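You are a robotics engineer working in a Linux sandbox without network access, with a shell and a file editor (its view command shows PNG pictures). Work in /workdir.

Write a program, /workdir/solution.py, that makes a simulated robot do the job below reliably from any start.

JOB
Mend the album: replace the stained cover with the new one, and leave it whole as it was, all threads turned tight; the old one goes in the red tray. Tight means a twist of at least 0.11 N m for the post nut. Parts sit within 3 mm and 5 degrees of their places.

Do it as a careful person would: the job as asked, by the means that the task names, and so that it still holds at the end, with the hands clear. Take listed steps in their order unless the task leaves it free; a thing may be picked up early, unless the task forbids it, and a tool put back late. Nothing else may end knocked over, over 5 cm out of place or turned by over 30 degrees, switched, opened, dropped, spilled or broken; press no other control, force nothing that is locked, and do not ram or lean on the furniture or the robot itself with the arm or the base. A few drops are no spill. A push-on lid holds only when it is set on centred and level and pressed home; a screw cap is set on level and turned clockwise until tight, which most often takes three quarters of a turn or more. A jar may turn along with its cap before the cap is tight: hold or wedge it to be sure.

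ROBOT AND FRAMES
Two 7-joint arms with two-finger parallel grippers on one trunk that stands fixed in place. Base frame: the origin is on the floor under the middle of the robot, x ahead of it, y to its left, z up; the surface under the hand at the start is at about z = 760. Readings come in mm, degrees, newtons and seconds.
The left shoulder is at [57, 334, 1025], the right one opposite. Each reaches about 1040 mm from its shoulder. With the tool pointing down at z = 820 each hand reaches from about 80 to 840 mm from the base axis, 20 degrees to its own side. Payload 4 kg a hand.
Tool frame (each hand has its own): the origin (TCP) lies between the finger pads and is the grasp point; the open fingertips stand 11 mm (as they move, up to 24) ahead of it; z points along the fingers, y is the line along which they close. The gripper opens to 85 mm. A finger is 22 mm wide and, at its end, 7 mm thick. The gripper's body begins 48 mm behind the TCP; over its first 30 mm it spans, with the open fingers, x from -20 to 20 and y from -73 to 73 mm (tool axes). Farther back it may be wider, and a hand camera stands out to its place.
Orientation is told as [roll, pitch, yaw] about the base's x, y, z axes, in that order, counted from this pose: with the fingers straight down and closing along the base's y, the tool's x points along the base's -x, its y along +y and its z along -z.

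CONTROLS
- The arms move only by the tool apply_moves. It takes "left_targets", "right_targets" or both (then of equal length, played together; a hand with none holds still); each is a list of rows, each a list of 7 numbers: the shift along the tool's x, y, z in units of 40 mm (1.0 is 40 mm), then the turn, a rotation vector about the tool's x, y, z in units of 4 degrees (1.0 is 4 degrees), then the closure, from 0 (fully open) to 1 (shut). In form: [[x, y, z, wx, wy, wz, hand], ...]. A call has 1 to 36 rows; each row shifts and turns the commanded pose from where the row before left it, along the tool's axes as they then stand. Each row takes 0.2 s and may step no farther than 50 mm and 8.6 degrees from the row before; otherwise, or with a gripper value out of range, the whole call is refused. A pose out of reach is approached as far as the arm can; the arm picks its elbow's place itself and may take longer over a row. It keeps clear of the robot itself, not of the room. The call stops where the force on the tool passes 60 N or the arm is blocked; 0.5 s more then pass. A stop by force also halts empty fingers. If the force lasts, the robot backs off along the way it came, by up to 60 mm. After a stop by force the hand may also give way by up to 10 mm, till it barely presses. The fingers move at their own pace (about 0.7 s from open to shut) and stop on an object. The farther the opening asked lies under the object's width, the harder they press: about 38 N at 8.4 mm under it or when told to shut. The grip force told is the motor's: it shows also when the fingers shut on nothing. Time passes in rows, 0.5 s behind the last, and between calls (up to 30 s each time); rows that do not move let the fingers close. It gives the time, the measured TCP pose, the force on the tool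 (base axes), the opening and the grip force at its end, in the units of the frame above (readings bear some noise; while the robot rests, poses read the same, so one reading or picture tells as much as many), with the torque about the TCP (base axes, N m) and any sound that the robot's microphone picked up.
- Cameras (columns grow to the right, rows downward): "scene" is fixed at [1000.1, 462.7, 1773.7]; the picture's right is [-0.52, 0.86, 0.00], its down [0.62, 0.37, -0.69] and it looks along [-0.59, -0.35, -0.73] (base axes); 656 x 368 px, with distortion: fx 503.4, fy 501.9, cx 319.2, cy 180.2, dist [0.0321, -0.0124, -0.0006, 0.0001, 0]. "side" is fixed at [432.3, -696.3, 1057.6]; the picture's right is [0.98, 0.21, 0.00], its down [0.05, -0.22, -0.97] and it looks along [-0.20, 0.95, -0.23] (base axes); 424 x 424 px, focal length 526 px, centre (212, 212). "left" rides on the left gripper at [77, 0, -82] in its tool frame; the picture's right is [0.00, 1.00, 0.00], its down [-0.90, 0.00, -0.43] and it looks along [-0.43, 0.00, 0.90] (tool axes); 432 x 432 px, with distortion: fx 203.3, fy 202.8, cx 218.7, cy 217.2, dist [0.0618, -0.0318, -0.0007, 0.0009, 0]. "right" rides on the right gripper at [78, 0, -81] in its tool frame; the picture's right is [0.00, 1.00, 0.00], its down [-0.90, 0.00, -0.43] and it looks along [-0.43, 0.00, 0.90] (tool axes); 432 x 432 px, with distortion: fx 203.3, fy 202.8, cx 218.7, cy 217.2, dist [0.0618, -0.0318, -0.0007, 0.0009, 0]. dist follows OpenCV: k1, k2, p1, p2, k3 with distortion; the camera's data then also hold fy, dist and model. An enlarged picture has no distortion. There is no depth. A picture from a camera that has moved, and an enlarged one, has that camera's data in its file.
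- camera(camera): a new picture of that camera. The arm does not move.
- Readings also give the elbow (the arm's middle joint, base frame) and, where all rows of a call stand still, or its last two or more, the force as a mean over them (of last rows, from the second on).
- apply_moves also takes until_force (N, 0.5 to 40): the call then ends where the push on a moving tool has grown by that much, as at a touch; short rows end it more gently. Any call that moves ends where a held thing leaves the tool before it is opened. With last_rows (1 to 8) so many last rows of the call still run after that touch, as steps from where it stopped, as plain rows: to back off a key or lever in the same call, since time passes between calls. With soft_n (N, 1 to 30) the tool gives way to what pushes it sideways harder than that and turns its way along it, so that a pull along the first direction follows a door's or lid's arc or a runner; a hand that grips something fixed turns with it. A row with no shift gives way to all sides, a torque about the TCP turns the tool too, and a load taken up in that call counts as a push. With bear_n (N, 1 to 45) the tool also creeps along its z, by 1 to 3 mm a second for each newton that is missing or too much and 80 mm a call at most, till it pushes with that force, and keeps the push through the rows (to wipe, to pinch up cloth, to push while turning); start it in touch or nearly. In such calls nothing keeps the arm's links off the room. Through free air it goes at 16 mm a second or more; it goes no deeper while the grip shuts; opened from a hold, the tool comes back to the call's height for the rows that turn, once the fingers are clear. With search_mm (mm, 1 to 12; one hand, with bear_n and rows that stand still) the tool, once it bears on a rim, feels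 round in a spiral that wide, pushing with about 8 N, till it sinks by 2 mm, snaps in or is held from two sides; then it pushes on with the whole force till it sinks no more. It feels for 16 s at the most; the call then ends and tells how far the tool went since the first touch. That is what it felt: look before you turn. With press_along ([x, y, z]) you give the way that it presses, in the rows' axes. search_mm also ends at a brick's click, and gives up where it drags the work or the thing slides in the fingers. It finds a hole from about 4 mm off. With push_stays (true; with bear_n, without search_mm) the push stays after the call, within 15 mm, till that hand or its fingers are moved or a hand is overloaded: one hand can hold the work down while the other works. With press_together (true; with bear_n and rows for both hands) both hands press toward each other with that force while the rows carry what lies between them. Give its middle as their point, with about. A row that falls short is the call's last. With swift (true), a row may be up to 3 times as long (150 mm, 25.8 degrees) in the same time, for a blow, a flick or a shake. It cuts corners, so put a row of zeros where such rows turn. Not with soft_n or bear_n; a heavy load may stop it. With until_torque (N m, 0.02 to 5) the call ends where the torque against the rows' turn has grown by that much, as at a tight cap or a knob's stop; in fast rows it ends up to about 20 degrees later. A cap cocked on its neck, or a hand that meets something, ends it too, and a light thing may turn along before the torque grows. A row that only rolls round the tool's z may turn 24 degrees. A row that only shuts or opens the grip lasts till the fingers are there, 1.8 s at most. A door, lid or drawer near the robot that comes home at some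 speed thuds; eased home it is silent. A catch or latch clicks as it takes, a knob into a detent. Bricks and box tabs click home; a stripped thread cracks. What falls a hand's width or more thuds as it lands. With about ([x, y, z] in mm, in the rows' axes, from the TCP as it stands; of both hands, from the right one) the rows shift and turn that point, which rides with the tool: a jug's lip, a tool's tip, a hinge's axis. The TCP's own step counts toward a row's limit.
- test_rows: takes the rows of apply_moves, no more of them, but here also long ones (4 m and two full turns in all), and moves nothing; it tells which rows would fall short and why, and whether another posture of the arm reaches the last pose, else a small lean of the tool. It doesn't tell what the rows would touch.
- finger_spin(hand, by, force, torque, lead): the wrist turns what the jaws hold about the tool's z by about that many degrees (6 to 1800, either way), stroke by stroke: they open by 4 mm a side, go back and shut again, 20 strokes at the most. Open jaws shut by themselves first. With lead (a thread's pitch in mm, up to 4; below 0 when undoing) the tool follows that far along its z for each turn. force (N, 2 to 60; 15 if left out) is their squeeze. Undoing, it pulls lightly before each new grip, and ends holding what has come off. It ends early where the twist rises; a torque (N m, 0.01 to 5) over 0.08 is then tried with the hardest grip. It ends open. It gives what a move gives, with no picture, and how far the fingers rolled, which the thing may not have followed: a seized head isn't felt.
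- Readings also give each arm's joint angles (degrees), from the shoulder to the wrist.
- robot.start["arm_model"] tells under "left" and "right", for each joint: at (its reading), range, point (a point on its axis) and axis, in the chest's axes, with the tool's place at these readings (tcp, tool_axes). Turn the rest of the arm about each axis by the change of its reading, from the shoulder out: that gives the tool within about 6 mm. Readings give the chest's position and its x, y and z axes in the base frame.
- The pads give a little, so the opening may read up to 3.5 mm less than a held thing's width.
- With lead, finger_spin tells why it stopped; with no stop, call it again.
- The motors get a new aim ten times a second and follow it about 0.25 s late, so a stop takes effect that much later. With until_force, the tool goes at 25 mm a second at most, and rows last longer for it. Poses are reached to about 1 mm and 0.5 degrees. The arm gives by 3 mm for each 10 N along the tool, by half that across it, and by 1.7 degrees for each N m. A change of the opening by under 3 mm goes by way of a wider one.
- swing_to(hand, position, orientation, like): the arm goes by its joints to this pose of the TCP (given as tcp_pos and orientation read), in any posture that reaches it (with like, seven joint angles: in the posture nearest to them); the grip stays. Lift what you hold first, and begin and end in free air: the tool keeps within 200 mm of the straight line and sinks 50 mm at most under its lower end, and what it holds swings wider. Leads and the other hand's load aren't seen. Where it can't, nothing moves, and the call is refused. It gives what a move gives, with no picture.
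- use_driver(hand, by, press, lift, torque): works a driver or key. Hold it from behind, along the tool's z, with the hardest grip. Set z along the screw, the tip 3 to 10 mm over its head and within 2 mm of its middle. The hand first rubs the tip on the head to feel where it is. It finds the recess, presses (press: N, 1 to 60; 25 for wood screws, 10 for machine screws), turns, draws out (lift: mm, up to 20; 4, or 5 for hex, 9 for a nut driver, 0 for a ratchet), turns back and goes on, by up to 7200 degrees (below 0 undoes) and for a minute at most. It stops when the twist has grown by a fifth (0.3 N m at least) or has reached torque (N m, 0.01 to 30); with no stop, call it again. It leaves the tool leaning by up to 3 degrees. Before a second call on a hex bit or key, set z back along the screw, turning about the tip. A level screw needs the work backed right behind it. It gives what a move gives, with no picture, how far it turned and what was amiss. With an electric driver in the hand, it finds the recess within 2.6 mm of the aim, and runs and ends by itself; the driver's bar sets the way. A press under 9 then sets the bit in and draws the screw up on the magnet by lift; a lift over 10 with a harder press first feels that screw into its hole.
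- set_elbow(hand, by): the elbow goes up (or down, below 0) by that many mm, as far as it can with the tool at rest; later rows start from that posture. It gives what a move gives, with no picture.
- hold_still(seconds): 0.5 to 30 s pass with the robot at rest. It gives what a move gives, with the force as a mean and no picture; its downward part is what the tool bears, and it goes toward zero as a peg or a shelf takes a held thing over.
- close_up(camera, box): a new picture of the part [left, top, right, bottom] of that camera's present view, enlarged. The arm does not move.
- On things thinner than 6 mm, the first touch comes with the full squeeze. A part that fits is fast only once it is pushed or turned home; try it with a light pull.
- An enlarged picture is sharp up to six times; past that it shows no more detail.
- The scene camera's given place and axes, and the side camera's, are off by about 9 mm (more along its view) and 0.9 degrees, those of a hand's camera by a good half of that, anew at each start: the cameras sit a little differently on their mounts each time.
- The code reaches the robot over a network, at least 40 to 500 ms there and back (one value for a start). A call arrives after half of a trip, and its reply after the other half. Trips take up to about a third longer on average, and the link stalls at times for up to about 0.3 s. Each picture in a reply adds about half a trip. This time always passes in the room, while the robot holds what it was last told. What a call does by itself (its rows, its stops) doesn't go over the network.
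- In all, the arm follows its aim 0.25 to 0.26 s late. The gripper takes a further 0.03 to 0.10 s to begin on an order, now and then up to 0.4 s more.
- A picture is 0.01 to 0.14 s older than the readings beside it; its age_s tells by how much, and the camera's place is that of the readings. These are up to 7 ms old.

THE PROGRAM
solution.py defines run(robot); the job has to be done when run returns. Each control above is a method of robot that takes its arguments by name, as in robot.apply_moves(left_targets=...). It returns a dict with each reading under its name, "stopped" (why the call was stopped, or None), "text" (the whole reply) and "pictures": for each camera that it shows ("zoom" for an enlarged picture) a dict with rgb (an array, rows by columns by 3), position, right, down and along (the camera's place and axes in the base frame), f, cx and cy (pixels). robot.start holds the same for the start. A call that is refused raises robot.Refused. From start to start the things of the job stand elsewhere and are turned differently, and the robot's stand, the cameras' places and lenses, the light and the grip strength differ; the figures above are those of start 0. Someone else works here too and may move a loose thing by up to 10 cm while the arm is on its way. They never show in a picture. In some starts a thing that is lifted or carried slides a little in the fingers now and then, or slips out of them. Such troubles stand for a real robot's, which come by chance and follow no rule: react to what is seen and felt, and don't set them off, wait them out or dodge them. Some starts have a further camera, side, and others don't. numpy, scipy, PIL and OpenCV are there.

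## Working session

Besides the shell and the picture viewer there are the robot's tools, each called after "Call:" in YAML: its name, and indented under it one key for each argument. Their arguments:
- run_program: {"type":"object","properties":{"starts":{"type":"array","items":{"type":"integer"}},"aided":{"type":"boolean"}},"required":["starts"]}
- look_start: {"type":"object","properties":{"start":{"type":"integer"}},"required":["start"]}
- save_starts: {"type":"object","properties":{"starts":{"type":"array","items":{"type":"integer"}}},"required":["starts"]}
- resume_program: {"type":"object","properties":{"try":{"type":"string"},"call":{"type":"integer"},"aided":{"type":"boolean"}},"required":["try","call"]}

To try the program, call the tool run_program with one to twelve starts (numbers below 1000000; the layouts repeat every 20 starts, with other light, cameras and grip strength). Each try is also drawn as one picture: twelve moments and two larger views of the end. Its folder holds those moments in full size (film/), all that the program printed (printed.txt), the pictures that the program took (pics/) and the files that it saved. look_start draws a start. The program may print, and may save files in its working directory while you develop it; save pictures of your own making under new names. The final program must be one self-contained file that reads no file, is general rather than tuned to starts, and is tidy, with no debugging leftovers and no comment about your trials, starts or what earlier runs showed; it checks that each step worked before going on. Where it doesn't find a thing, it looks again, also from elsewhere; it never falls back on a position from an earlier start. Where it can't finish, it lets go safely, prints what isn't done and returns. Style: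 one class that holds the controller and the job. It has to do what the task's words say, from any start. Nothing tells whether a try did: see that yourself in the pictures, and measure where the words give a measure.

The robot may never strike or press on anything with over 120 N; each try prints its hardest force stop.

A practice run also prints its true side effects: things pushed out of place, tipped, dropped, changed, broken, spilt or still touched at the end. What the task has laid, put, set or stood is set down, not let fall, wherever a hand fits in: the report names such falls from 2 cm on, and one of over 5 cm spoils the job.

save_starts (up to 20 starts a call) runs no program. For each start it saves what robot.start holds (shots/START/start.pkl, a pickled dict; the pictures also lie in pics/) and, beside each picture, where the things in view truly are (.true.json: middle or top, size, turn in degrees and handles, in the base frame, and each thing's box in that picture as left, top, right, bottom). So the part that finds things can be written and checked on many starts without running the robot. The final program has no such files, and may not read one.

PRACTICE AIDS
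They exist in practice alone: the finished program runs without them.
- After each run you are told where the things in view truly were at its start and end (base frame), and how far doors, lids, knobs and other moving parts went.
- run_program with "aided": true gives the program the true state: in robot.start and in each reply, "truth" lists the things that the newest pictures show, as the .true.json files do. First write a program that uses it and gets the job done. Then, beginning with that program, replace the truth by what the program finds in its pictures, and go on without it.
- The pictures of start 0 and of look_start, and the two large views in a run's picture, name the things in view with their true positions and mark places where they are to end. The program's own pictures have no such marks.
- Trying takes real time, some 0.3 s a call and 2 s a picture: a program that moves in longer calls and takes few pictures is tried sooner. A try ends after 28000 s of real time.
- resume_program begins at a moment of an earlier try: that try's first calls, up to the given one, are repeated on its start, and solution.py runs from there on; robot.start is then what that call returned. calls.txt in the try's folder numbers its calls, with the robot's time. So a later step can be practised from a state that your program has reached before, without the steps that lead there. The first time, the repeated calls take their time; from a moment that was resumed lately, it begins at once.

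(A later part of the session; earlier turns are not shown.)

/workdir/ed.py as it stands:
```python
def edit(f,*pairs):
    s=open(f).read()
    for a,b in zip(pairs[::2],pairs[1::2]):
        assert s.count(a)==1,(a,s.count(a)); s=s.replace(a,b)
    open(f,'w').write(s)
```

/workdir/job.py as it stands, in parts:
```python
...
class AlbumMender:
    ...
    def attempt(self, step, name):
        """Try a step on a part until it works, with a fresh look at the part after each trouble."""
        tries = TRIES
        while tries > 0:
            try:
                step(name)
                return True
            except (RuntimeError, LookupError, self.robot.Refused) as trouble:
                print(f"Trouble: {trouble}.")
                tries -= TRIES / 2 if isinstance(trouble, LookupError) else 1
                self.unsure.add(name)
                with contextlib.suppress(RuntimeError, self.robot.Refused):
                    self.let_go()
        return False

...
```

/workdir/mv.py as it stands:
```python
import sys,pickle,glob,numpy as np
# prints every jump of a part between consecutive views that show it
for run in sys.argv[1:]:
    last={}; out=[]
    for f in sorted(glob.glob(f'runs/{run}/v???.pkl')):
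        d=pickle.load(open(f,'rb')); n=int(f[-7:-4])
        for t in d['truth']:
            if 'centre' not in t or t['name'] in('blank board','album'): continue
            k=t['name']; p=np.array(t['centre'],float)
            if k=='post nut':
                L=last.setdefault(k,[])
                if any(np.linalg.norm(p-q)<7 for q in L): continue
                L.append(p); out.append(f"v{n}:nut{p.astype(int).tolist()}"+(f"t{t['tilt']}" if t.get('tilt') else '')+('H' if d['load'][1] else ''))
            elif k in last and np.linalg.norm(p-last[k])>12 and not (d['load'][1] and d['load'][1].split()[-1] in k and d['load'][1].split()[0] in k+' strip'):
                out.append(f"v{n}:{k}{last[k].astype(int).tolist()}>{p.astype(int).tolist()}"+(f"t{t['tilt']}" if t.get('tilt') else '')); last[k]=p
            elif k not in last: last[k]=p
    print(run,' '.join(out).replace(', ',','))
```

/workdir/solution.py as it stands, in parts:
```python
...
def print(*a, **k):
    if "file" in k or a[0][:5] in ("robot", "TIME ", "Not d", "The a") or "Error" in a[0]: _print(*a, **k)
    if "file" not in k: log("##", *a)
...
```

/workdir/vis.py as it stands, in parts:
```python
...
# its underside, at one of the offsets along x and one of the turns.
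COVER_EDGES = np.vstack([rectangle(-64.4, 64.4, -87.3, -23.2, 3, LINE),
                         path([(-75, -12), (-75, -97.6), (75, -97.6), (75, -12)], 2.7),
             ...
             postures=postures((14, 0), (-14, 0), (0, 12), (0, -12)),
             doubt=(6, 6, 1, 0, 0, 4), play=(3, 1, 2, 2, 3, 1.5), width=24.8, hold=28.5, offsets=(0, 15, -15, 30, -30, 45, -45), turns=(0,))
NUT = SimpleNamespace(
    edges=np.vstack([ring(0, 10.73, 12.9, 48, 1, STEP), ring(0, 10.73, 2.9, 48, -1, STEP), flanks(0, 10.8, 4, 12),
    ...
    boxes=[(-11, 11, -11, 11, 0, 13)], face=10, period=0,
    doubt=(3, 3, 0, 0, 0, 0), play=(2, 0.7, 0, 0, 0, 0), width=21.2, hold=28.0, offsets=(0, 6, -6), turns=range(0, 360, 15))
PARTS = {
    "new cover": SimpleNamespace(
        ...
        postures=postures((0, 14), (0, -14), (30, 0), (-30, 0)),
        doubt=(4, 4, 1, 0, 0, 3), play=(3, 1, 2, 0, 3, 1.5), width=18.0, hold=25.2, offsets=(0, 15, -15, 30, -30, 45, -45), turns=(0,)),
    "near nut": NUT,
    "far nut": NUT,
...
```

Call:
run_program:
  starts: [111,4,6,2,108,118]
  aided: true

```text
start 111: the program ran to its end; ended at 71 s after 16 calls; force stops 0; side effects: none; picture: runs/023_start111/film.png
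truly, at the start (base frame, mm): album middle [506.0, 22.0, 784.0], turned -78.0 degrees; new cover middle [476.0, 239.0, 777.0], turned -102.0 degrees; spine strip middle [496.0, 64.0, 796.0], turned -78.0 degrees; post nut middle [455.0, 55.0, 805.0], turned -78.0 degrees; post nut middle [537.0, 73.0, 805.0], turned -78.0 degrees; stained cover middle [506.0, 22.0, 787.0], turned -78.0 degrees; red tray top [477.0, -170.0, 764.0], turned -90.0 degrees; red tray middle [477.0, -170.0, 771.0], turned -90.0 degrees; blank board middle [715.0, -80.0, 761.0], turned 2.0 degrees; cover board middle [715.0, 170.0, 761.0], turned -87.0 degrees; blank board middle [720.0, 20.0, 761.0], turned -3.0 degrees
truly, at the end (base frame, mm): album middle [506.0, 22.0, 784.0], turned -78.0 degrees; new cover middle [476.0, 239.0, 777.0], turned -102.0 degrees; spine strip middle [496.0, 64.0, 796.0], turned -78.0 degrees; post nut middle [455.0, 55.0, 805.0], turned -78.0 degrees; post nut middle [537.0, 73.0, 805.0], turned -78.0 degrees; stained cover middle [506.0, 22.0, 787.0], turned -78.0 degrees; red tray top [477.0, -170.0, 764.0], turned -90.0 degrees; cover board middle [715.0, 170.0, 761.0], turned -87.0 degrees; bone folder middle [825.0, 238.0, 763.0], turned -82.0 degrees
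robot start [132.2, -44.1, 77.7, 88.7, 43.6, 99.5, 129.8] [7.3, 20.1, -31.0, 79.4, 10.3, 83.3, 142.0]
robot right 3.9 [-58.4, 5.4, -26.5, 95.2, 2.4, 80.2, 121.6] [74.0, -364.8, 1445.6] None
robot left 10.9 [-8.9, 23.5, -51.5, 79.6, 18.3, 85.5, 138.5] [218.8, 362.1, 1411.6] None
robot [(1, [297, 150]), (1, [270, -9]), (1, [264, 94]), (1, [304, 108]), (1, [357, 92]), (1, [342, 170]), (1, [338, 260]), (1, [198, 71]), (1, [190, 299]), (1, [235, 472])]
robot time 70.8 real 63 views 0 calls 10

start 4: the program ran to its end; ended at 81 s after 16 calls; force stops 0; side effects: none; picture: runs/023_start4/film.png
truly, at the start (base frame, mm): album middle [374.0, 111.0, 784.0], turned -84.0 degrees; new cover middle [333.0, 252.0, 777.0], turned -92.0 degrees; spine strip middle [370.0, 154.0, 796.0], turned -84.0 degrees; post nut middle [328.0, 150.0, 805.0], turned -84.0 degrees; post nut middle [411.0, 158.0, 805.0], turned -84.0 degrees; stained cover middle [374.0, 111.0, 787.0], turned -84.0 degrees; red tray top [377.0, -120.0, 764.0], turned -90.0 degrees; red tray middle [377.0, -120.0, 771.0], turned -90.0 degrees; cover rest middle [333.0, 252.0, 766.0], turned -2.0 degrees; blank board middle [615.0, -30.0, 761.0], turned 2.0 degrees; cover board middle [615.0, 220.0, 761.0], turned -87.0 degrees; blank board middle [620.0, 70.0, 761.0], turned -3.0 degrees; bone folder middle [725.0, 288.0, 763.0], turned -82.0 degrees; eraser middle [730.0, 160.0, 766.0], turned -70.0 degrees
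truly, at the end (base frame, mm): album middle [374.0, 111.0, 784.0], turned -84.0 degrees; new cover middle [333.0, 252.0, 777.0], turned -92.0 degrees; spine strip middle [370.0, 154.0, 796.0], turned -84.0 degrees; post nut middle [328.0, 150.0, 805.0], turned -84.0 degrees; post nut middle [411.0, 158.0, 805.0], turned -84.0 degrees; stained cover middle [374.0, 111.0, 787.0], turned -84.0 degrees; red tray top [377.0, -120.0, 764.0], turned -90.0 degrees; cover rest middle [333.0, 252.0, 766.0], turned -2.0 degrees; cover board middle [615.0, 220.0, 761.0], turned -87.0 degrees; bone folder middle [725.0, 288.0, 763.0], turned -82.0 degrees; eraser middle [730.0, 160.0, 766.0], turned -70.0 degrees; blank board middle [620.0, 70.0, 761.0], turned -3.0 degrees; red thread tail middle [608.0, -571.0, 763.0]; red thread middle [618.0, -551.0, 763.0]
robot start [31.3, 23.6, 60.0, 85.1, -20.5, 83.1, -150.9] [45.9, 20.8, 0.3, 83.5, -0.2, 75.6, 134.4]
robot right 5.5 [-55.6, 4.9, -23.1, 95.5, 1.9, 79.9, 122.1] [73.0, -360.8, 1441.5] None
robot left 20.9 [-9.6, 23.9, -52.9, 79.7, 18.9, 85.6, 137.8] [222.6, 365.2, 1411.7] None
robot [(1, [297, 152]), (1, [261, -20]), (1, [248, 88]), (1, [294, 96]), (1, [347, 90]), (1, [340, 153]), (1, [312, 249]), (1, [191, 62]), (1, [175, 288]), (1, [239, 471])]
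robot time 80.8 real 67 views 0 calls 10

start 6: the program ran to its end; ended at 82 s after 16 calls; force stops 0; side effects: none; picture: runs/023_start6/film.png
truly, at the start (base frame, mm): album middle [385.0, 77.0, 784.0], turned -87.0 degrees; new cover middle [341.0, 215.0, 777.0], turned -94.0 degrees; spine strip middle [383.0, 120.0, 796.0], turned -87.0 degrees; post nut middle [341.0, 118.0, 805.0], turned -87.0 degrees; post nut middle [425.0, 122.0, 805.0], turned -87.0 degrees; stained cover middle [385.0, 77.0, 787.0], turned -87.0 degrees; red tray top [377.0, -120.0, 764.0], turned -90.0 degrees; cover board middle [615.0, 220.0, 761.0], turned -87.0 degrees; bone folder middle [725.0, 288.0, 763.0], turned -82.0 degrees; red tray middle [377.0, -120.0, 771.0], turned -90.0 degrees; blank board middle [615.0, -30.0, 761.0], turned 2.0 degrees; eraser middle [730.0, 160.0, 766.0], turned -70.0 degrees; blank board middle [620.0, 70.0, 761.0], turned -3.0 degrees; lamp post middle [944.0, 392.0, 1115.0], turned to 0.0 degrees (shut 0.0, open 60.0); pencil middle [745.0, 0.0, 764.0], turned 82.0 degrees; lamp switch middle [940.0, 350.0, 792.0], turned to 12.0 degrees (shut -12.0, open 12.0)
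truly, at the end (base frame, mm): album middle [385.0, 77.0, 784.0], turned -87.0 degrees; new cover middle [341.0, 215.0, 777.0], turned -94.0 degrees; spine strip middle [383.0, 120.0, 796.0], turned -87.0 degrees; post nut middle [341.0, 118.0, 805.0], turned -87.0 degrees; post nut middle [425.0, 122.0, 805.0], turned -87.0 degrees; stained cover middle [385.0, 77.0, 787.0], turned -87.0 degrees; red tray top [377.0, -120.0, 764.0], turned -90.0 degrees; cover board middle [615.0, 220.0, 761.0], turned -87.0 degrees; bone folder middle [725.0, 288.0, 763.0], turned -82.0 degrees; eraser middle [730.0, 160.0, 766.0], turned -70.0 degrees; blank board middle [620.0, 70.0, 761.0], turned -3.0 degrees; red thread tail middle [608.0, -571.0, 763.0]; red thread middle [618.0, -551.0, 763.0]
truly, parts that move: lamp post turns from 0 (shut) to 60 (open) degrees: 0 at the start, 0 to 0 on the way, 0 at the end; lamp switch turns from -12 (shut) to 12 (open) degrees: 12 at the start, 12 to 12 on the way, 12 at the end
robot start [29.6, 38.4, 68.0, 81.2, -35.5, 83.6, -142.3] [22.3, 22.7, -16.9, 70.3, 6.5, 87.9, 141.8]
robot right 4.5 [-55.4, 4.9, -22.6, 95.6, 1.7, 79.8, 122.6] [75.9, -361.1, 1445.2] None
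robot left 19.6 [-9.1, 23.5, -51.6, 79.7, 18.3, 85.5, 138.3] [223.4, 366.1, 1413.8] None
robot [(1, [297, 152]), (1, [266, -14]), (1, [255, 93]), (1, [299, 101]), (1, [352, 90]), (1, [339, 163]), (1, [322, 250]), (1, [190, 70]), (1, [179, 296]), (1, [232, 472])]
robot time 81.5 real 69 views 0 calls 10

start 2: the program ran to its end; ended at 66 s after 16 calls; force stops 0; side effects: none; picture: runs/023_start2/film.png
truly, at the start (base frame, mm): album middle [388.0, 83.0, 784.0], turned -55.0 degrees; new cover middle [431.0, 265.0, 777.0], turned -68.0 degrees; spine strip middle [363.0, 118.0, 796.0], turned -55.0 degrees; post nut middle [329.0, 94.0, 805.0], turned -55.0 degrees; post nut middle [398.0, 142.0, 805.0], turned -55.0 degrees; stained cover middle [388.0, 83.0, 787.0], turned -55.0 degrees; red tray top [377.0, -120.0, 764.0], turned -90.0 degrees; red tray middle [377.0, -120.0, 771.0], turned -90.0 degrees; blank board middle [615.0, -30.0, 761.0], turned 2.0 degrees; cover board middle [615.0, 220.0, 761.0], turned -87.0 degrees; blank board middle [620.0, 70.0, 761.0], turned -3.0 degrees; bone folder middle [725.0, 288.0, 763.0], turned -82.0 degrees
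truly, at the end (base frame, mm): album middle [388.0, 83.0, 784.0], turned -55.0 degrees; new cover middle [431.0, 265.0, 777.0], turned -68.0 degrees; spine strip middle [363.0, 118.0, 796.0], turned -55.0 degrees; post nut middle [329.0, 94.0, 805.0], turned -55.0 degrees; post nut middle [398.0, 142.0, 805.0], turned -55.0 degrees; stained cover middle [388.0, 83.0, 787.0], turned -55.0 degrees; red tray top [377.0, -120.0, 764.0], turned -90.0 degrees; cover board middle [615.0, 220.0, 761.0], turned -87.0 degrees; bone folder middle [725.0, 288.0, 763.0], turned -82.0 degrees; curved needle middle [548.0, -549.0, 763.0], turned 84.0 degrees; eraser middle [730.0, 160.0, 766.0], turned -70.0 degrees; blank board middle [620.0, 70.0, 761.0], turned -3.0 degrees; red thread tail middle [608.0, -571.0, 763.0]; red thread middle [618.0, -551.0, 763.0]
robot start [-53.7, 34.7, -93.6, 87.8, 34.8, 93.8, 142.0] [38.6, 17.0, -6.1, 82.5, 1.8, 80.6, 135.2]
robot right 5.1 [-55.3, 4.8, -22.7, 95.6, 1.7, 79.8, 122.5] [73.5, -359.1, 1444.5] None
robot left 7.9 [-9.4, 23.8, -52.6, 79.7, 18.9, 85.6, 138.0] [220.5, 364.9, 1410.6] None
robot [(1, [297, 150]), (1, [261, -22]), (1, [242, 90]), (1, [293, 97]), (1, [347, 89]), (1, [337, 157]), (1, [314, 249]), (1, [187, 64]), (1, [175, 291]), (1, [233, 469])]
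robot time 66.2 real 56 views 0 calls 10

start 108: the program ran to its end; ended at 68 s after 16 calls; force stops 0; side effects: none; picture: runs/023_start108/film.png
truly, at the start (base frame, mm): album middle [419.0, 64.0, 784.0], turned -92.0 degrees; new cover middle [375.0, 227.0, 777.0], turned -118.0 degrees; spine strip middle [420.0, 107.0, 796.0], turned -92.0 degrees; post nut middle [378.0, 109.0, 805.0], turned -92.0 degrees; post nut middle [462.0, 105.0, 805.0], turned -92.0 degrees; stained cover middle [419.0, 64.0, 787.0], turned -92.0 degrees; red tray top [377.0, -170.0, 764.0], turned -90.0 degrees; cover board middle [615.0, 170.0, 761.0], turned -87.0 degrees; red tray middle [377.0, -170.0, 771.0], turned -90.0 degrees; bone folder middle [725.0, 238.0, 763.0], turned -82.0 degrees; blank board middle [615.0, -80.0, 761.0], turned 2.0 degrees; blank board middle [620.0, 20.0, 761.0], turned -3.0 degrees; eraser middle [730.0, 110.0, 766.0], turned -70.0 degrees
truly, at the end (base frame, mm): album middle [419.0, 64.0, 784.0], turned -92.0 degrees; new cover middle [375.0, 227.0, 777.0], turned -118.0 degrees; spine strip middle [420.0, 107.0, 796.0], turned -92.0 degrees; post nut middle [378.0, 109.0, 805.0], turned -92.0 degrees; post nut middle [462.0, 105.0, 805.0], turned -92.0 degrees; stained cover middle [419.0, 64.0, 787.0], turned -92.0 degrees; red tray top [377.0, -170.0, 764.0], turned -90.0 degrees; cover board middle [615.0, 170.0, 761.0], turned -87.0 degrees; bone folder middle [725.0, 238.0, 763.0], turned -82.0 degrees; eraser middle [730.0, 110.0, 766.0], turned -70.0 degrees; blank board middle [620.0, 20.0, 761.0], turned -3.0 degrees; red thread tail middle [608.0, -621.0, 763.0]; red thread middle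 [618.0, -601.0, 763.0]
robot start [-21.5, 21.1, -43.3, 87.2, 14.7, 77.5, 156.9] [5.2, 19.2, -32.8, 77.3, 10.3, 86.4, 142.8]
robot right 3.8 [-58.4, 5.3, -26.5, 95.2, 2.5, 80.1, 121.5] [74.4, -364.8, 1442.4] None
robot left 5.7 [-9.4, 23.8, -52.7, 79.7, 18.9, 85.6, 137.8] [222.8, 364.4, 1413.6] None
robot [(1, [295, 152]), (1, [269, -14]), (1, [252, 94]), (1, [297, 101]), (1, [349, 88]), (1, [340, 160]), (1, [320, 247]), (1, [189, 67]), (1, [181, 295]), (1, [236, 471])]
robot time 67.5 real 53 views 0 calls 10

start 118: the program ran to its end; ended at 68 s after 16 calls; force stops 0; side effects: none; picture: runs/023_start118/film.png
truly, at the start (base frame, mm): album middle [417.0, -29.0, 784.0], turned -58.0 degrees; new cover middle [370.0, 178.0, 777.0], turned -94.0 degrees; spine strip middle [395.0, 7.0, 796.0], turned -58.0 degrees; post nut middle [359.0, -15.0, 805.0], turned -58.0 degrees; post nut middle [430.0, 29.0, 805.0], turned -58.0 degrees; stained cover middle [417.0, -29.0, 787.0], turned -58.0 degrees; red tray top [377.0, -220.0, 764.0], turned -90.0 degrees; red tray middle [377.0, -220.0, 771.0], turned -90.0 degrees; blank board middle [615.0, -130.0, 761.0], turned 2.0 degrees; blank board middle [620.0, -30.0, 761.0], turned -3.0 degrees; pencil middle [745.0, -100.0, 764.0], turned 82.0 degrees; cover board middle [615.0, 120.0, 761.0], turned -87.0 degrees; thread roll middle [802.0, -277.0, 783.0], turned -78.0 degrees; eraser middle [730.0, 60.0, 766.0], turned -70.0 degrees; bone folder middle [725.0, 188.0, 763.0], turned -82.0 degrees; ruler middle [795.0, 0.0, 761.0], turned -88.0 degrees
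truly, at the end (base frame, mm): album middle [417.0, -29.0, 784.0], turned -58.0 degrees; new cover middle [370.0, 178.0, 777.0], turned -94.0 degrees; spine strip middle [395.0, 7.0, 796.0], turned -58.0 degrees; post nut middle [359.0, -15.0, 805.0], turned -58.0 degrees; post nut middle [430.0, 29.0, 805.0], turned -58.0 degrees; stained cover middle [417.0, -29.0, 787.0], turned -58.0 degrees; red tray top [377.0, -220.0, 764.0], turned -90.0 degrees; cover board middle [615.0, 120.0, 761.0], turned -87.0 degrees; bone folder middle [725.0, 188.0, 763.0], turned -82.0 degrees; red tray middle [377.0, -220.0, 771.0], turned -90.0 degrees; red thread middle [618.0, -651.0, 763.0]; red thread tail middle [608.0, -671.0, 763.0]; eraser middle [730.0, 60.0, 766.0], turned -70.0 degrees
robot start [-25.8, 21.3, -66.2, 88.8, 19.6, 82.7, 138.5] [-18.6, 32.2, -55.9, 84.2, 26.8, 77.8, 141.1]
robot right 2.8 [-60.4, 5.4, -28.4, 95.4, 2.3, 79.9, 121.6] [76.5, -365.3, 1443.2] None
robot left 4.6 [-9.4, 24.0, -52.6, 79.5, 18.9, 85.7, 137.8] [220.7, 363.9, 1408.5] None
robot [(1, [300, 155]), (1, [269, -12]), (1, [251, 88]), (1, [300, 98]), (1, [350, 90]), (1, [340, 160]), (1, [322, 255]), (1, [192, 68]), (1, [184, 296]), (1, [236, 470])]
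robot time 67.5 real 61 views 0 calls 10
```

```bash
cd /workdir && python - <<'E'
from ed import edit
edit('vis.py',
'''             doubt=(6, 6, 1, 0, 0, 4), play=(3, 1, 2, 2, 3, 1.5), width=24.8, hold=28.5, offsets=(0, 15, -15, 30, -30, 45, -45), turns=(0,))''',
'''             doubt=(6, 6, 1, 0, 0, 4), play=(3, 1, 2, 2, 3, 1.5),
             width=24.8, hold=28.5, offsets=ALONG_SPINE, turns=(0,))''',
'''    doubt=(3, 3, 0, 0, 0, 0), play=(2, 0.7, 0, 0, 0, 0), width=21.2, hold=28.0, offsets=(0, 6, -6), turns=range(0, 360, 15))''',
'''    doubt=(3, 3, 0, 0, 0, 0), play=(2, 0.7, 0, 0, 0, 0),
    width=21.2, hold=28.0, offsets=(0, 6, -6), turns=range(0, 360, 15))''',
'''        doubt=(4, 4, 1, 0, 0, 3), play=(3, 1, 2, 0, 3, 1.5), width=18.0, hold=25.2, offsets=(0, 15, -15, 30, -30, 45, -45), turns=(0,)),''',
'''        doubt=(4, 4, 1, 0, 0, 3), play=(3, 1, 2, 0, 3, 1.5),
        width=18.0, hold=25.2, offsets=ALONG_SPINE, turns=(0,)),''',
'''COVER_EDGES = np.vstack([rectangle''','''ALONG_SPINE = (0, 15, -15, 30, -30, 45, -45)
COVER_EDGES = np.vstack([rectangle''')
edit('job.py',
'''            except (RuntimeError, LookupError, self.robot.Refused) as trouble:
                print(f"Trouble: {trouble}.")''','''            except (RuntimeError, LookupError, ValueError, self.robot.Refused) as trouble:
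                print(f"Trouble: {trouble}.")''')
E
cat vis.py job.py > solution.py; awk 'length>120{print FILENAME": "FNR}' solution.py; python -m pyflakes solution.py 2>&1 | head; python -c "import solution"; sed -n 1,30p job.py; python mv.py 022_start116 022_start118 022_start119 | cut -c1-700
```

```text
python3.13: No module named pyflakes
TABLE_GUESS = 760.0
SHOULDER, REACH = np.array([57.0, 334.0]), 700.0
OUTLOOKS = [(450, 50), (420, 230), (420, -130), (560, 100), (330, 20)]
STROKE_CW, STROKE_CCW = -20.0, 268.0   # the yaws between which the wrist turns a nut
STROKE_RISE = 0.8                      # how far such a stroke moves the nut along its post
TIGHT = 0.14                           # N m, with a margin over the twist that the job asks for
TOPPLED = 30.0                         # the lean from which a nut has to be righted
NUT_MIDDLE = np.array([0.0, 0.0, 8.0])
LEVEL = np.array([1, 1, 1, 0, 0, 1])   # takes the lean out of a place
# Where each hand waits (x, y, yaw), and the joint angles that put its elbow outward there.
STANCES = {"left": ((450, 150, 0), [-10, 25, -50, 80, 20, 85, 135]),
           "right": ((340, -520, -90), [-60, 5, -30, 95, 3, 80, 120])}
WRIST_BEND, WRIST_ROLL = 5, 6          # among the joint angles
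TRIES = 8
SEATS = {"album": frame(), "stained cover": frame(z=PAGES_TOP), "new cover": frame(z=PAGES_TOP),
         "strip": frame(z=BAR_TOP), "near nut": frame(-POST_X, 0, STRIP_TOP), "far nut": frame(POST_X, 0, STRIP_TOP)}
IN_TRAY = frame(0, 35, TRAY_FLOOR)
GRIPPER_BODY = fill([(-20, 20, -55, 55, 35, 80), (-37, 54, -37, 37, 83, 97), (-92, -62, -22, 22, 80, 98),
                     (-45, 45, -45, 45, 140, 150)], 20)
LINE_OF_SIGHT = np.linspace((-14, 0, -8), (-38, 0, 28), 7)   # from what lies between the fingers toward the camera


def hand_points(opening):
    """Points, in the hand's frame, that fill the two fingers, the gripper's body and the line of sight."""
    fingers = [[x, side * (opening / 2 + share * (7 if height < 7 else 10.5 + 0.43 * height)), height - TIP]
               for x, side, share, height in grid(np.linspace(-11, 11, 5), (-1, 1), np.linspace(0, 1, 5),
                                                  (0, 7, 14, 21, 28, 35, 45))]
    return np.vstack([fingers, GRIPPER_BODY, LINE_OF_SIGHT])
022_start116 v1:nut[493,53,805] v1:nut[577,54,805] v29:nut[608,114,766] v32:thread roll[902,-277,783]>[1028,-25,803] v35:nut[636,193,766] v40:nut[576,60,810] v42:nut[414,52,766] v44:thread roll[1028,-25,803]>[902,-277,783]t90 v47:spine strip[535,53,796]>[521,-100,763] v53:stained cover[535,10,787]>[489,-225,769] v63:new cover[484,180,777]>[539,15,787] v70:spine strip[521,-100,763]>[534,58,796] v78:thread roll[902,-277,783]>[1040,25,803] v83:nut[586,19,826]H v83:thread roll[1040,25,803]>[902,-277,783]t90 v84:nut[493,1,823]t1H v85:nut[492,52,825]H v96:nut[593,18,825]t1H v97:nut[579,4,826]t1H v98:nut[583,59,823]t1H v101:nut[583,59,809] v102:nut[502,51,805] v103:spine strip[534,58,796]>[546,54,7
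022_start118 v1:nut[359,-15,805] v1:nut[430,29,805] v29:nut[360,52,766] v42:nut[314,49,766] v54:spine strip[395,7,796]>[503,92,763] v60:stained cover[417,-29,787]>[377,-229,769] v65:new cover[370,178,777]>[424,-31,787] v66:thread roll[802,-277,783]>[928,-25,803] v78:thread roll[928,-25,803]>[802,-277,783]t90 v80:spine strip[503,92,763]>[399,5,796] v84:nut[289,113,766] v85:nut[466,0,825]H v86:nut[363,-77,823]H v87:nut[364,-21,823]H v88:nut[366,-21,811] v95:nut[368,-24,805] v107:nut[434,-25,825]H v108:nut[436,27,823]H v109:nut[436,25,811]
022_start119 v1:nut[433,85,805] v1:nut[517,90,805] v29:nut[428,143,766] v41:nut[521,94,811] v42:nut[616,144,766] v42:thread roll[902,-177,783]>[1028,75,803] v44:thread roll[1028,75,803]>[902,-177,783]t90 v54:spine strip[475,87,796]>[541,327,763] v60:stained cover[477,44,787]>[476,-129,769] v66:new cover[500,211,777]>[485,47,787] v73:spine strip[541,327,763]>[480,89,796] v78:nut[533,52,823]t1H v79:nut[437,32,823]t1H v80:nut[437,83,824]H v81:nut[438,84,811] v88:nut[441,82,805] v89:thread roll[902,-177,783]>[1028,75,803] v90:nut[637,200,766] v100:thread roll[1028,75,803]>[1040,125,803] v102:nut[524,42,824]t1H v102:thread roll[1040,125,803]>[902,-177,783]t90 v103:nut[524,94,822]H v110:nut[526,93
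```

Call:
run_program:
  starts: [200,201,202,203,204,205,206,207,208,209,210,211]

```text
start 200: the program ran to its end; ended at 999 s after 444 calls; force stops 0; side effects: none; picture: runs/024_start200/film.png
truly, at the start (base frame, mm): album middle [430.0, 85.0, 784.0], turned -113.0 degrees; new cover middle [362.0, 274.0, 777.0], turned -99.0 degrees; spine strip middle [447.0, 125.0, 796.0], turned -113.0 degrees; post nut middle [409.0, 141.0, 805.0], turned -113.0 degrees; post nut middle [486.0, 108.0, 805.0], turned -113.0 degrees; stained cover middle [430.0, 85.0, 787.0], turned -113.0 degrees; red tray top [377.0, -120.0, 764.0], turned -90.0 degrees; red tray middle [377.0, -120.0, 771.0], turned -90.0 degrees; cover rest middle [362.0, 274.0, 766.0], turned -9.0 degrees; blank board middle [615.0, -30.0, 761.0], turned 2.0 degrees; cover board middle [615.0, 220.0, 761.0], turned -87.0 degrees; blank board middle [620.0, 70.0, 761.0], turned -3.0 degrees; bone folder middle [725.0, 288.0, 763.0], turned -82.0 degrees; pencil middle [745.0, 0.0, 764.0], turned 82.0 degrees
truly, at the end (base frame, mm): album middle [433.0, 73.0, 784.0], turned -109.0 degrees; new cover middle [433.0, 73.0, 787.0], turned -109.0 degrees; spine strip middle [447.0, 113.0, 796.0], turned -109.0 degrees; post nut middle [407.0, 127.0, 805.0], turned -21.0 degrees; post nut middle [487.0, 100.0, 805.0], turned 5.0 degrees; stained cover middle [379.0, -126.0, 769.0], turned -90.0 degrees; red tray top [377.0, -120.0, 764.0], turned -90.0 degrees; blank board middle [620.0, 70.0, 761.0], turned -3.0 degrees; red tray middle [377.0, -120.0, 771.0], turned -90.0 degrees; blank board middle [615.0, -30.0, 761.0], turned 2.0 degrees; cover rest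 middle [362.0, 274.0, 766.0], turned -9.0 degrees; cover board middle [615.0, 220.0, 761.0], turned -87.0 degrees; red thread tail middle [608.0, -571.0, 763.0]; eraser middle [730.0, 160.0, 766.0], turned -70.0 degrees; pencil middle [745.0, 0.0, 764.0], turned 82.0 degrees; red thread middle [618.0, -551.0, 763.0]
The album is mended.

start 201: the program ran to its end; ended at 958 s after 427 calls; force stops 0; side effects: none; picture: runs/024_start201/film.png
truly, at the start (base frame, mm): album middle [528.0, 35.0, 784.0], turned -85.0 degrees; new cover middle [447.0, 220.0, 777.0], turned -82.0 degrees; spine strip middle [524.0, 78.0, 796.0], turned -85.0 degrees; post nut middle [482.0, 74.0, 805.0], turned -85.0 degrees; post nut middle [565.0, 82.0, 805.0], turned -85.0 degrees; stained cover middle [528.0, 35.0, 787.0], turned -85.0 degrees; red tray top [477.0, -170.0, 764.0], turned -90.0 degrees; red tray middle [477.0, -170.0, 771.0], turned -90.0 degrees; blank board middle [715.0, -80.0, 761.0], turned 2.0 degrees; blank board middle [720.0, 20.0, 761.0], turned -3.0 degrees; cover board middle [715.0, 170.0, 761.0], turned -87.0 degrees; pencil middle [845.0, -50.0, 764.0], turned 82.0 degrees; red thread end middle [854.0, -262.0, 763.0]; thread roll middle [902.0, -227.0, 783.0], turned -78.0 degrees
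truly, at the end (base frame, mm): album middle [537.0, 31.0, 784.0], turned -81.0 degrees; new cover middle [537.0, 31.0, 787.0], turned -81.0 degrees; spine strip middle [530.0, 73.0, 796.0], turned -81.0 degrees; post nut middle [488.0, 67.0, 805.0], turned 28.0 degrees; post nut middle [571.0, 80.0, 805.0], turned 27.0 degrees; stained cover middle [477.0, -176.0, 769.0], turned -90.0 degrees; red tray top [477.0, -170.0, 764.0], turned -90.0 degrees; cover rest middle [447.0, 220.0, 766.0], turned 8.0 degrees; red tray middle [477.0, -170.0, 771.0], turned -90.0 degrees; blank board middle [720.0, 20.0, 761.0], turned -3.0 degrees; cover board middle [715.0, 170.0, 761.0], turned -87.0 degrees; blank board middle [715.0, -80.0, 761.0], turned 2.0 degrees
The album is mended.

start 202: the program ran to its end; ended at 929 s after 430 calls; force stops 0; side effects: none; picture: runs/024_start202/film.png
truly, at the start (base frame, mm): album middle [388.0, 83.0, 784.0], turned -55.0 degrees; new cover middle [431.0, 265.0, 777.0], turned -68.0 degrees; spine strip middle [363.0, 118.0, 796.0], turned -55.0 degrees; post nut middle [329.0, 94.0, 805.0], turned -55.0 degrees; post nut middle [398.0, 142.0, 805.0], turned -55.0 degrees; stained cover middle [388.0, 83.0, 787.0], turned -55.0 degrees; red tray top [377.0, -120.0, 764.0], turned -90.0 degrees; red tray middle [377.0, -120.0, 771.0], turned -90.0 degrees; cover board middle [615.0, 220.0, 761.0], turned -87.0 degrees; blank board middle [615.0, -30.0, 761.0], turned 2.0 degrees; bone folder middle [725.0, 288.0, 763.0], turned -82.0 degrees; blank board middle [620.0, 70.0, 761.0], turned -3.0 degrees
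truly, at the end (base frame, mm): album middle [380.0, 76.0, 784.0], turned -47.0 degrees; new cover middle [380.0, 77.0, 787.0], turned -47.0 degrees; spine strip middle [350.0, 108.0, 796.0], turned -47.0 degrees; post nut middle [320.0, 78.0, 805.0], turned 67.0 degrees; post nut middle [381.0, 136.0, 805.0], turned 64.0 degrees; stained cover middle [378.0, -126.0, 769.0], turned -90.0 degrees; red tray top [377.0, -120.0, 764.0], turned -90.0 degrees; blank board middle [620.0, 70.0, 761.0], turned -3.0 degrees; red tray middle [377.0, -120.0, 771.0], turned -90.0 degrees; blank board middle [615.0, -30.0, 761.0], turned 2.0 degrees; cover rest middle [431.0, 265.0, 766.0], turned 22.0 degrees; cover board middle [615.0, 220.0, 761.0], turned -87.0 degrees; red thread tail middle [608.0, -571.0, 763.0]; pencil middle [745.0, 0.0, 764.0], turned 82.0 degrees; red thread middle [618.0, -551.0, 763.0]
The album is mended.

start 203: the program ran to its end; ended at 2932 s after 961 calls; force stops 0; side effects: none; picture: runs/024_start203/film.png
truly, at the start (base frame, mm): album middle [488.0, -36.0, 784.0], turned -104.0 degrees; new cover middle [545.0, 131.0, 777.0], turned -105.0 degrees; spine strip middle [499.0, 6.0, 796.0], turned -104.0 degrees; post nut middle [458.0, 16.0, 805.0], turned -104.0 degrees; post nut middle [540.0, -4.0, 805.0], turned -104.0 degrees; stained cover middle [488.0, -36.0, 787.0], turned -104.0 degrees; red tray top [477.0, -220.0, 764.0], turned -90.0 degrees; red tray middle [477.0, -220.0, 771.0], turned -90.0 degrees; cover rest middle [545.0, 131.0, 766.0], turned -15.0 degrees; blank board middle [715.0, -130.0, 761.0], turned 2.0 degrees
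truly, at the end (base frame, mm): album middle [481.0, -43.0, 784.0], turned -99.0 degrees; new cover middle [545.0, 131.0, 777.0], turned -105.0 degrees; spine strip middle [444.0, 45.0, 769.0], turned 89.0 degrees; post nut middle [428.0, 100.0, 766.0], turned 144.0 degrees; post nut middle [491.0, 63.0, 766.0], turned -156.0 degrees; stained cover middle [481.0, -43.0, 787.0], turned -98.0 degrees; red tray top [477.0, -220.0, 764.0], turned -90.0 degrees; cover rest middle [545.0, 131.0, 766.0], turned -15.0 degrees; red tray middle [477.0, -220.0, 771.0], turned -90.0 degrees; cover board middle [715.0, 120.0, 761.0], turned -87.0 degrees; blank board middle [720.0, -30.0, 761.0], turned -3.0 degrees; blank board middle [715.0, -130.0, 761.0], turned 2.0 degrees
Trouble: the far nut slipped out of the fingers.
Trouble: the strip slipped out of the fingers.
No room at the strip; pulling it clear.
No room at the strip; pulling it clear.
Trouble: the strip slipped out of the fingers.
No room at the strip; pulling it clear.
No room at the strip; pulling it clear.
Trouble: the strip is nowhere to be seen.
No room at the strip; pulling it clear.
Trouble: the strip is no longer under the hand.
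No room at the strip; pulling it clear.
No room at the strip; pulling it clear.
No room at the strip; pulling it clear.
No room at the strip; pulling it clear.
No room at the strip; pulling it clear.
No room at the strip; pulling it clear.
Trouble: no hold is found on the strip.
Not done: take off the strip; discard the stained cover; put on the new cover; put on the strip; screw on the near nut; screw on the far nut; check the stained cover; check the album.

start 204: the program ran to its end; ended at 1102 s after 522 calls; force stops 0; side effects: none; picture: runs/024_start204/film.png
truly, at the start (base frame, mm): album middle [374.0, 111.0, 784.0], turned -84.0 degrees; new cover middle [333.0, 252.0, 777.0], turned -92.0 degrees; spine strip middle [370.0, 154.0, 796.0], turned -84.0 degrees; post nut middle [328.0, 150.0, 805.0], turned -84.0 degrees; post nut middle [411.0, 158.0, 805.0], turned -84.0 degrees; stained cover middle [374.0, 111.0, 787.0], turned -84.0 degrees; red tray top [377.0, -120.0, 764.0], turned -90.0 degrees; red tray middle [377.0, -120.0, 771.0], turned -90.0 degrees; blank board middle [615.0, -30.0, 761.0], turned 2.0 degrees; cover board middle [615.0, 220.0, 761.0], turned -87.0 degrees; blank board middle [620.0, 70.0, 761.0], turned -3.0 degrees; bone folder middle [725.0, 288.0, 763.0], turned -82.0 degrees
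truly, at the end (base frame, mm): album middle [384.0, 111.0, 784.0], turned -75.0 degrees; new cover middle [384.0, 110.0, 787.0], turned -75.0 degrees; spine strip middle [374.0, 152.0, 796.0], turned -75.0 degrees; post nut middle [333.0, 141.0, 805.0], turned 29.0 degrees; post nut middle [414.0, 163.0, 805.0], turned 26.0 degrees; stained cover middle [375.0, -130.0, 769.0], turned -90.0 degrees; red tray top [377.0, -120.0, 764.0], turned -90.0 degrees; blank board middle [620.0, 70.0, 761.0], turned -3.0 degrees; blank board middle [615.0, -30.0, 761.0], turned 2.0 degrees; red tray middle [377.0, -120.0, 771.0], turned -90.0 degrees; cover rest middle [333.0, 252.0, 766.0], turned -2.0 degrees; cover board middle [615.0, 220.0, 761.0], turned -87.0 degrees; eraser middle [730.0, 160.0, 766.0], turned -70.0 degrees; pencil middle [745.0, 0.0, 764.0], turned 82.0 degrees; red thread tail middle [608.0, -571.0, 763.0]; red thread middle [618.0, -551.0, 763.0]
Trouble: the far nut is no longer under the hand.
The album is mended.

start 205: the program ran to its end; ended at 964 s after 434 calls; force stops 0; side effects: none; picture: runs/024_start205/film.png
truly, at the start (base frame, mm): album middle [412.0, 16.0, 784.0], turned -125.0 degrees; new cover middle [378.0, 227.0, 777.0], turned -101.0 degrees; spine strip middle [436.0, 52.0, 796.0], turned -125.0 degrees; post nut middle [402.0, 76.0, 805.0], turned -125.0 degrees; post nut middle [471.0, 28.0, 805.0], turned -125.0 degrees; stained cover middle [412.0, 16.0, 787.0], turned -125.0 degrees; red tray top [377.0, -170.0, 764.0], turned -90.0 degrees; red tray middle [377.0, -170.0, 771.0], turned -90.0 degrees; blank board middle [615.0, -80.0, 761.0], turned 2.0 degrees; blank board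 middle [620.0, 20.0, 761.0], turned -3.0 degrees; cover board middle [615.0, 170.0, 761.0], turned -87.0 degrees; red thread end middle [754.0, -262.0, 763.0]; pencil middle [745.0, -50.0, 764.0], turned 82.0 degrees; thread roll middle [802.0, -227.0, 783.0], turned -78.0 degrees; bone folder middle [725.0, 238.0, 763.0], turned -82.0 degrees; eraser middle [730.0, 110.0, 766.0], turned -70.0 degrees
truly, at the end (base frame, mm): album middle [417.0, 7.0, 784.0], turned -119.0 degrees; new cover middle [417.0, 7.0, 787.0], turned -118.0 degrees; spine strip middle [438.0, 45.0, 796.0], turned -118.0 degrees; post nut middle [400.0, 65.0, 805.0], turned -22.0 degrees; post nut middle [474.0, 25.0, 805.0], turned -9.0 degrees; stained cover middle [379.0, -176.0, 769.0], turned -90.0 degrees; red tray top [377.0, -170.0, 764.0], turned -90.0 degrees; blank board middle [620.0, 20.0, 761.0], turned -3.0 degrees; cover board middle [615.0, 170.0, 761.0], turned -87.0 degrees; blank board middle [615.0, -80.0, 761.0], turned 2.0 degrees; red tray middle [377.0, -170.0, 771.0], turned -90.0 degrees; eraser middle [730.0, 110.0, 766.0], turned -70.0 degrees; red thread tail middle [608.0, -621.0, 763.0]; pencil middle [745.0, -50.0, 764.0], turned 82.0 degrees; red thread middle [618.0, -601.0, 763.0]; bone folder middle [725.0, 238.0, 763.0], turned -82.0 degrees
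The album is mended.

start 206: the program ran to its end; ended at 1108 s after 464 calls; force stops 0; side effects: none; picture: runs/024_start206/film.png
truly, at the start (base frame, mm): album middle [385.0, 77.0, 784.0], turned -87.0 degrees; new cover middle [341.0, 215.0, 777.0], turned -94.0 degrees; spine strip middle [383.0, 120.0, 796.0], turned -87.0 degrees; post nut middle [341.0, 118.0, 805.0], turned -87.0 degrees; post nut middle [425.0, 122.0, 805.0], turned -87.0 degrees; stained cover middle [385.0, 77.0, 787.0], turned -87.0 degrees; red tray top [377.0, -120.0, 764.0], turned -90.0 degrees; red tray middle [377.0, -120.0, 771.0], turned -90.0 degrees; blank board middle [615.0, -30.0, 761.0], turned 2.0 degrees; blank board middle [620.0, 70.0, 761.0], turned -3.0 degrees; cover board middle [615.0, 220.0, 761.0], turned -87.0 degrees; pencil middle [745.0, 0.0, 764.0], turned 82.0 degrees; red thread end middle [754.0, -212.0, 763.0]; bone folder middle [725.0, 288.0, 763.0], turned -82.0 degrees
truly, at the end (base frame, mm): album middle [393.0, 79.0, 784.0], turned -82.0 degrees; new cover middle [392.0, 79.0, 787.0], turned -82.0 degrees; spine strip middle [387.0, 121.0, 796.0], turned -82.0 degrees; post nut middle [345.0, 116.0, 805.0], turned 28.0 degrees; post nut middle [429.0, 127.0, 805.0], turned 26.0 degrees; stained cover middle [377.0, -126.0, 769.0], turned -90.0 degrees; red tray top [377.0, -120.0, 764.0], turned -90.0 degrees; blank board middle [620.0, 70.0, 761.0], turned -3.0 degrees; red tray middle [377.0, -120.0, 771.0], turned -90.0 degrees; blank board middle [615.0, -30.0, 761.0], turned 2.0 degrees; cover rest middle [341.0, 216.0, 766.0], turned -4.0 degrees; curved needle middle [548.0, -549.0, 763.0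], turned 84.0 degrees; cover board middle [615.0, 220.0, 761.0], turned -87.0 degrees; red thread tail middle [608.0, -571.0, 763.0]; pencil middle [745.0, 0.0, 764.0], turned 82.0 degrees; eraser middle [730.0, 160.0, 766.0], turned -70.0 degrees
The album is mended.

start 207: the program ran to its end; ended at 1050 s after 474 calls; force stops 0; side effects: none; picture: runs/024_start207/film.png
truly, at the start (base frame, mm): album middle [418.0, 113.0, 784.0], turned -102.0 degrees; new cover middle [449.0, 291.0, 777.0], turned -66.0 degrees; spine strip middle [426.0, 156.0, 796.0], turned -102.0 degrees; post nut middle [385.0, 164.0, 805.0], turned -102.0 degrees; post nut middle [468.0, 147.0, 805.0], turned -102.0 degrees; stained cover middle [418.0, 113.0, 787.0], turned -102.0 degrees; red tray top [427.0, -70.0, 764.0], turned -90.0 degrees; red tray middle [427.0, -70.0, 771.0], turned -90.0 degrees; cover board middle [665.0, 270.0, 761.0], turned -87.0 degrees; blank board middle [665.0, 20.0, 761.0], turned 2.0 degrees; blank board middle [670.0, 120.0, 761.0], turned -3.0 degrees; bone folder middle [775.0, 338.0, 763.0], turned -82.0 degrees
truly, at the end (base frame, mm): album middle [433.0, 118.0, 784.0], turned -96.0 degrees; new cover middle [433.0, 118.0, 787.0], turned -96.0 degrees; spine strip middle [438.0, 160.0, 796.0], turned -96.0 degrees; post nut middle [395.0, 165.0, 805.0], turned 27.0 degrees; post nut middle [479.0, 157.0, 805.0], turned 25.0 degrees; stained cover middle [428.0, -77.0, 769.0], turned -90.0 degrees; red tray top [427.0, -70.0, 764.0], turned -90.0 degrees; red tray middle [427.0, -70.0, 771.0], turned -90.0 degrees; blank board middle [665.0, 20.0, 761.0], turned 2.0 degrees; blank board middle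 [670.0, 120.0, 761.0], turned -3.0 degrees; cover rest middle [449.0, 291.0, 766.0], turned 24.0 degrees; curved needle middle [598.0, -499.0, 763.0], turned 84.0 degrees; cover board middle [665.0, 270.0, 761.0], turned -87.0 degrees; red thread tail middle [658.0, -521.0, 763.0]
truly, parts that move: lamp switch turns from -12 (shut) to 12 (open) degrees: 12 at the start, 12 to 12 on the way, 12 at the end
Trouble: the new cover slipped out of the fingers.
The album is mended.

start 208: the program ran to its end; ended at 1032 s after 449 calls; force stops 0; side effects: none; picture: runs/024_start208/film.png
truly, at the start (base frame, mm): album middle [419.0, 64.0, 784.0], turned -92.0 degrees; new cover middle [375.0, 227.0, 777.0], turned -118.0 degrees; spine strip middle [420.0, 107.0, 796.0], turned -92.0 degrees; post nut middle [378.0, 109.0, 805.0], turned -92.0 degrees; post nut middle [462.0, 105.0, 805.0], turned -92.0 degrees; stained cover middle [419.0, 64.0, 787.0], turned -92.0 degrees; red tray top [377.0, -170.0, 764.0], turned -90.0 degrees; cover rest middle [375.0, 227.0, 766.0], turned -28.0 degrees; cover board middle [615.0, 170.0, 761.0], turned -87.0 degrees; red tray middle [377.0, -170.0, 771.0], turned -90.0 degrees; bone folder middle [725.0, 238.0, 763.0], turned -82.0 degrees; blank board middle [615.0, -80.0, 761.0], turned 2.0 degrees; blank board middle [620.0, 20.0, 761.0], turned -3.0 degrees; eraser middle [730.0, 110.0, 766.0], turned -70.0 degrees; pencil middle [745.0, -50.0, 764.0], turned 82.0 degrees; lamp post middle [944.0, 342.0, 1115.0], turned to 0.0 degrees (shut 0.0, open 60.0)
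truly, at the end (base frame, mm): album middle [428.0, 64.0, 784.0], turned -85.0 degrees; new cover middle [427.0, 64.0, 787.0], turned -85.0 degrees; spine strip middle [424.0, 106.0, 796.0], turned -85.0 degrees; post nut middle [382.0, 103.0, 805.0], turned 31.0 degrees; post nut middle [466.0, 110.0, 805.0], turned 28.0 degrees; stained cover middle [377.0, -176.0, 769.0], turned -90.0 degrees; red tray top [377.0, -170.0, 764.0], turned -90.0 degrees; blank board middle [620.0, 20.0, 761.0], turned -3.0 degrees; cover rest middle [375.0, 227.0, 766.0], turned -28.0 degrees; cover board middle [615.0, 170.0, 761.0], turned -87.0 degrees; blank board middle [615.0, -80.0, 761.0], turned 2.0 degrees; red tray middle [377.0, -170.0, 771.0], turned -90.0 degrees; eraser middle [730.0, 110.0, 766.0], turned -70.0 degrees; red thread tail middle [608.0, -621.0, 763.0]; red thread middle [618.0, -601.0, 763.0]; pencil middle [745.0, -50.0, 764.0], turned 82.0 degrees
truly, parts that move: lamp post turns from 0 (shut) to 60 (open) degrees: 0 at the start, 0 to 0 on the way, 0 at the end; lamp switch turns from -12 (shut) to 12 (open) degrees: 12 at the start, 12 to 12 on the way, 12 at the end
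The album is mended.

start 209: the program ran to its end; ended at 1042 s after 431 calls; force stops 0; side effects: none; picture: runs/024_start209/film.png
truly, at the start (base frame, mm): album middle [500.0, -34.0, 784.0], turned -110.0 degrees; new cover middle [489.0, 159.0, 777.0], turned -91.0 degrees; spine strip middle [515.0, 6.0, 796.0], turned -110.0 degrees; post nut middle [475.0, 21.0, 805.0], turned -110.0 degrees; post nut middle [554.0, -8.0, 805.0], turned -110.0 degrees; stained cover middle [500.0, -34.0, 787.0], turned -110.0 degrees; red tray top [477.0, -220.0, 764.0], turned -90.0 degrees; red tray middle [477.0, -220.0, 771.0], turned -90.0 degrees; blank board middle [715.0, -130.0, 761.0], turned 2.0 degrees; blank board middle [720.0, -30.0, 761.0], turned -3.0 degrees; cover board middle [715.0, 120.0, 761.0], turned -87.0 degrees
truly, at the end (base frame, mm): album middle [499.0, -46.0, 784.0], turned -103.0 degrees; new cover middle [499.0, -46.0, 787.0], turned -103.0 degrees; spine strip middle [509.0, -4.0, 796.0], turned -103.0 degrees; post nut middle [467.0, 5.0, 805.0], turned 7.0 degrees; post nut middle [549.0, -13.0, 805.0], turned 26.0 degrees; stained cover middle [478.0, -225.0, 769.0], turned -90.0 degrees; red tray top [477.0, -220.0, 764.0], turned -90.0 degrees; cover rest middle [489.0, 158.0, 766.0], turned -1.0 degrees; red tray middle [477.0, -220.0, 771.0], turned -90.0 degrees; cover board middle [715.0, 120.0, 761.0], turned -87.0 degrees; blank board middle [720.0, -30.0, 761.0], turned -3.0 degrees; blank board middle [715.0, -130.0, 761.0], turned 2.0 degrees
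The album is mended.

start 210: the program ran to its end; ended at 949 s after 442 calls; force stops 0; side effects: none; picture: runs/024_start210/film.png
truly, at the start (base frame, mm): album middle [456.0, -15.0, 784.0], turned -73.0 degrees; new cover middle [494.0, 151.0, 777.0], turned -105.0 degrees; spine strip middle [444.0, 26.0, 796.0], turned -73.0 degrees; post nut middle [403.0, 13.0, 805.0], turned -73.0 degrees; post nut middle [484.0, 38.0, 805.0], turned -73.0 degrees; stained cover middle [456.0, -15.0, 787.0], turned -73.0 degrees; red tray top [427.0, -220.0, 764.0], turned -90.0 degrees; red tray middle [427.0, -220.0, 771.0], turned -90.0 degrees; blank board middle [665.0, -130.0, 761.0], turned 2.0 degrees; blank board middle [670.0, -30.0, 761.0], turned -3.0 degrees; cover rest middle [494.0, 151.0, 766.0], turned -15.0 degrees; pencil middle [795.0, -100.0, 764.0], turned 82.0 degrees; cover board middle [665.0, 120.0, 761.0], turned -87.0 degrees; thread roll middle [852.0, -277.0, 783.0], turned -78.0 degrees; eraser middle [780.0, 60.0, 766.0], turned -70.0 degrees
truly, at the end (base frame, mm): album middle [461.0, -20.0, 784.0], turned -68.0 degrees; new cover middle [461.0, -19.0, 787.0], turned -68.0 degrees; spine strip middle [444.0, 20.0, 796.0], turned -68.0 degrees; post nut middle [406.0, 4.0, 805.0], turned 34.0 degrees; post nut middle [484.0, 36.0, 805.0], turned 64.0 degrees; stained cover middle [425.0, -229.0, 769.0], turned -90.0 degrees; red tray top [427.0, -220.0, 764.0], turned -90.0 degrees; cover rest middle [494.0, 151.0, 766.0], turned -15.0 degrees; cover board middle [665.0, 120.0, 761.0], turned -87.0 degrees; blank board middle [670.0, -30.0, 761.0], turned -3.0 degrees; red tray middle [427.0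, -220.0, 771.0], turned -90.0 degrees; blank board middle [665.0, -130.0, 761.0], turned 2.0 degrees; eraser middle [780.0, 60.0, 766.0], turned -70.0 degrees
The album is mended.

start 211: the program ran to its end; ended at 933 s after 431 calls; force stops 0; side effects: none; picture: runs/024_start211/film.png
truly, at the start (base frame, mm): album middle [506.0, 22.0, 784.0], turned -77.0 degrees; new cover middle [476.0, 239.0, 777.0], turned -102.0 degrees; spine strip middle [496.0, 64.0, 796.0], turned -77.0 degrees; post nut middle [455.0, 55.0, 805.0], turned -77.0 degrees; post nut middle [537.0, 73.0, 805.0], turned -77.0 degrees; stained cover middle [506.0, 22.0, 787.0], turned -77.0 degrees; red tray top [477.0, -170.0, 764.0], turned -90.0 degrees; cover rest middle [476.0, 239.0, 766.0], turned -12.0 degrees; red tray middle [477.0, -170.0, 771.0], turned -90.0 degrees; cover board middle [715.0, 170.0, 761.0], turned -87.0 degrees; blank board middle [720.0, 20.0, 761.0], turned -3.0 degrees; bone folder middle [825.0, 239.0, 763.0], turned -82.0 degrees; blank board middle [715.0, -80.0, 761.0], turned 2.0 degrees; eraser middle [830.0, 110.0, 766.0], turned -70.0 degrees
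truly, at the end (base frame, mm): album middle [501.0, 22.0, 784.0], turned -67.0 degrees; new cover middle [501.0, 22.0, 787.0], turned -67.0 degrees; spine strip middle [484.0, 62.0, 796.0], turned -67.0 degrees; post nut middle [446.0, 45.0, 805.0], turned 29.0 degrees; post nut middle [523.0, 78.0, 805.0], turned 48.0 degrees; stained cover middle [478.0, -175.0, 769.0], turned -90.0 degrees; red tray top [477.0, -170.0, 764.0], turned -90.0 degrees; cover rest middle [476.0, 239.0, 766.0], turned -12.0 degrees; red tray middle [477.0, -170.0, 771.0], turned -90.0 degrees; blank board middle [720.0, 20.0, 761.0], turned -3.0 degrees; cover board middle [715.0, 170.0, 761.0], turned -87.0 degrees; blank board middle [715.0, -80.0, 761.0], turned 2.0 degrees
The album is mended.
```

```bash
cd /workdir && cp solution.py final_024.py; ls runs/024_start203 runs/024_start203/film; ls runs/024_start203/pics | wc -l; ls runs/024_start203/pics | head -8; grep -c . runs/024_start203/calls.txt
```

```text
runs/024_start203:
calls.txt
film
film.png
pics
printed.txt
solution.py

runs/024_start203/film:
00_0s.png
01_52s.png
02_146s.png
03_240s.png
04_383s.png
05_605s.png
06_953s.png
07_1200s.png
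08_1499s.png
09_1897s.png
10_2597s.png
11_2932s.png
642
000_left.json
000_left.png
000_right.json
000_right.png
000_scene.json
000_scene.png
000_side.json
000_side.png
961
```

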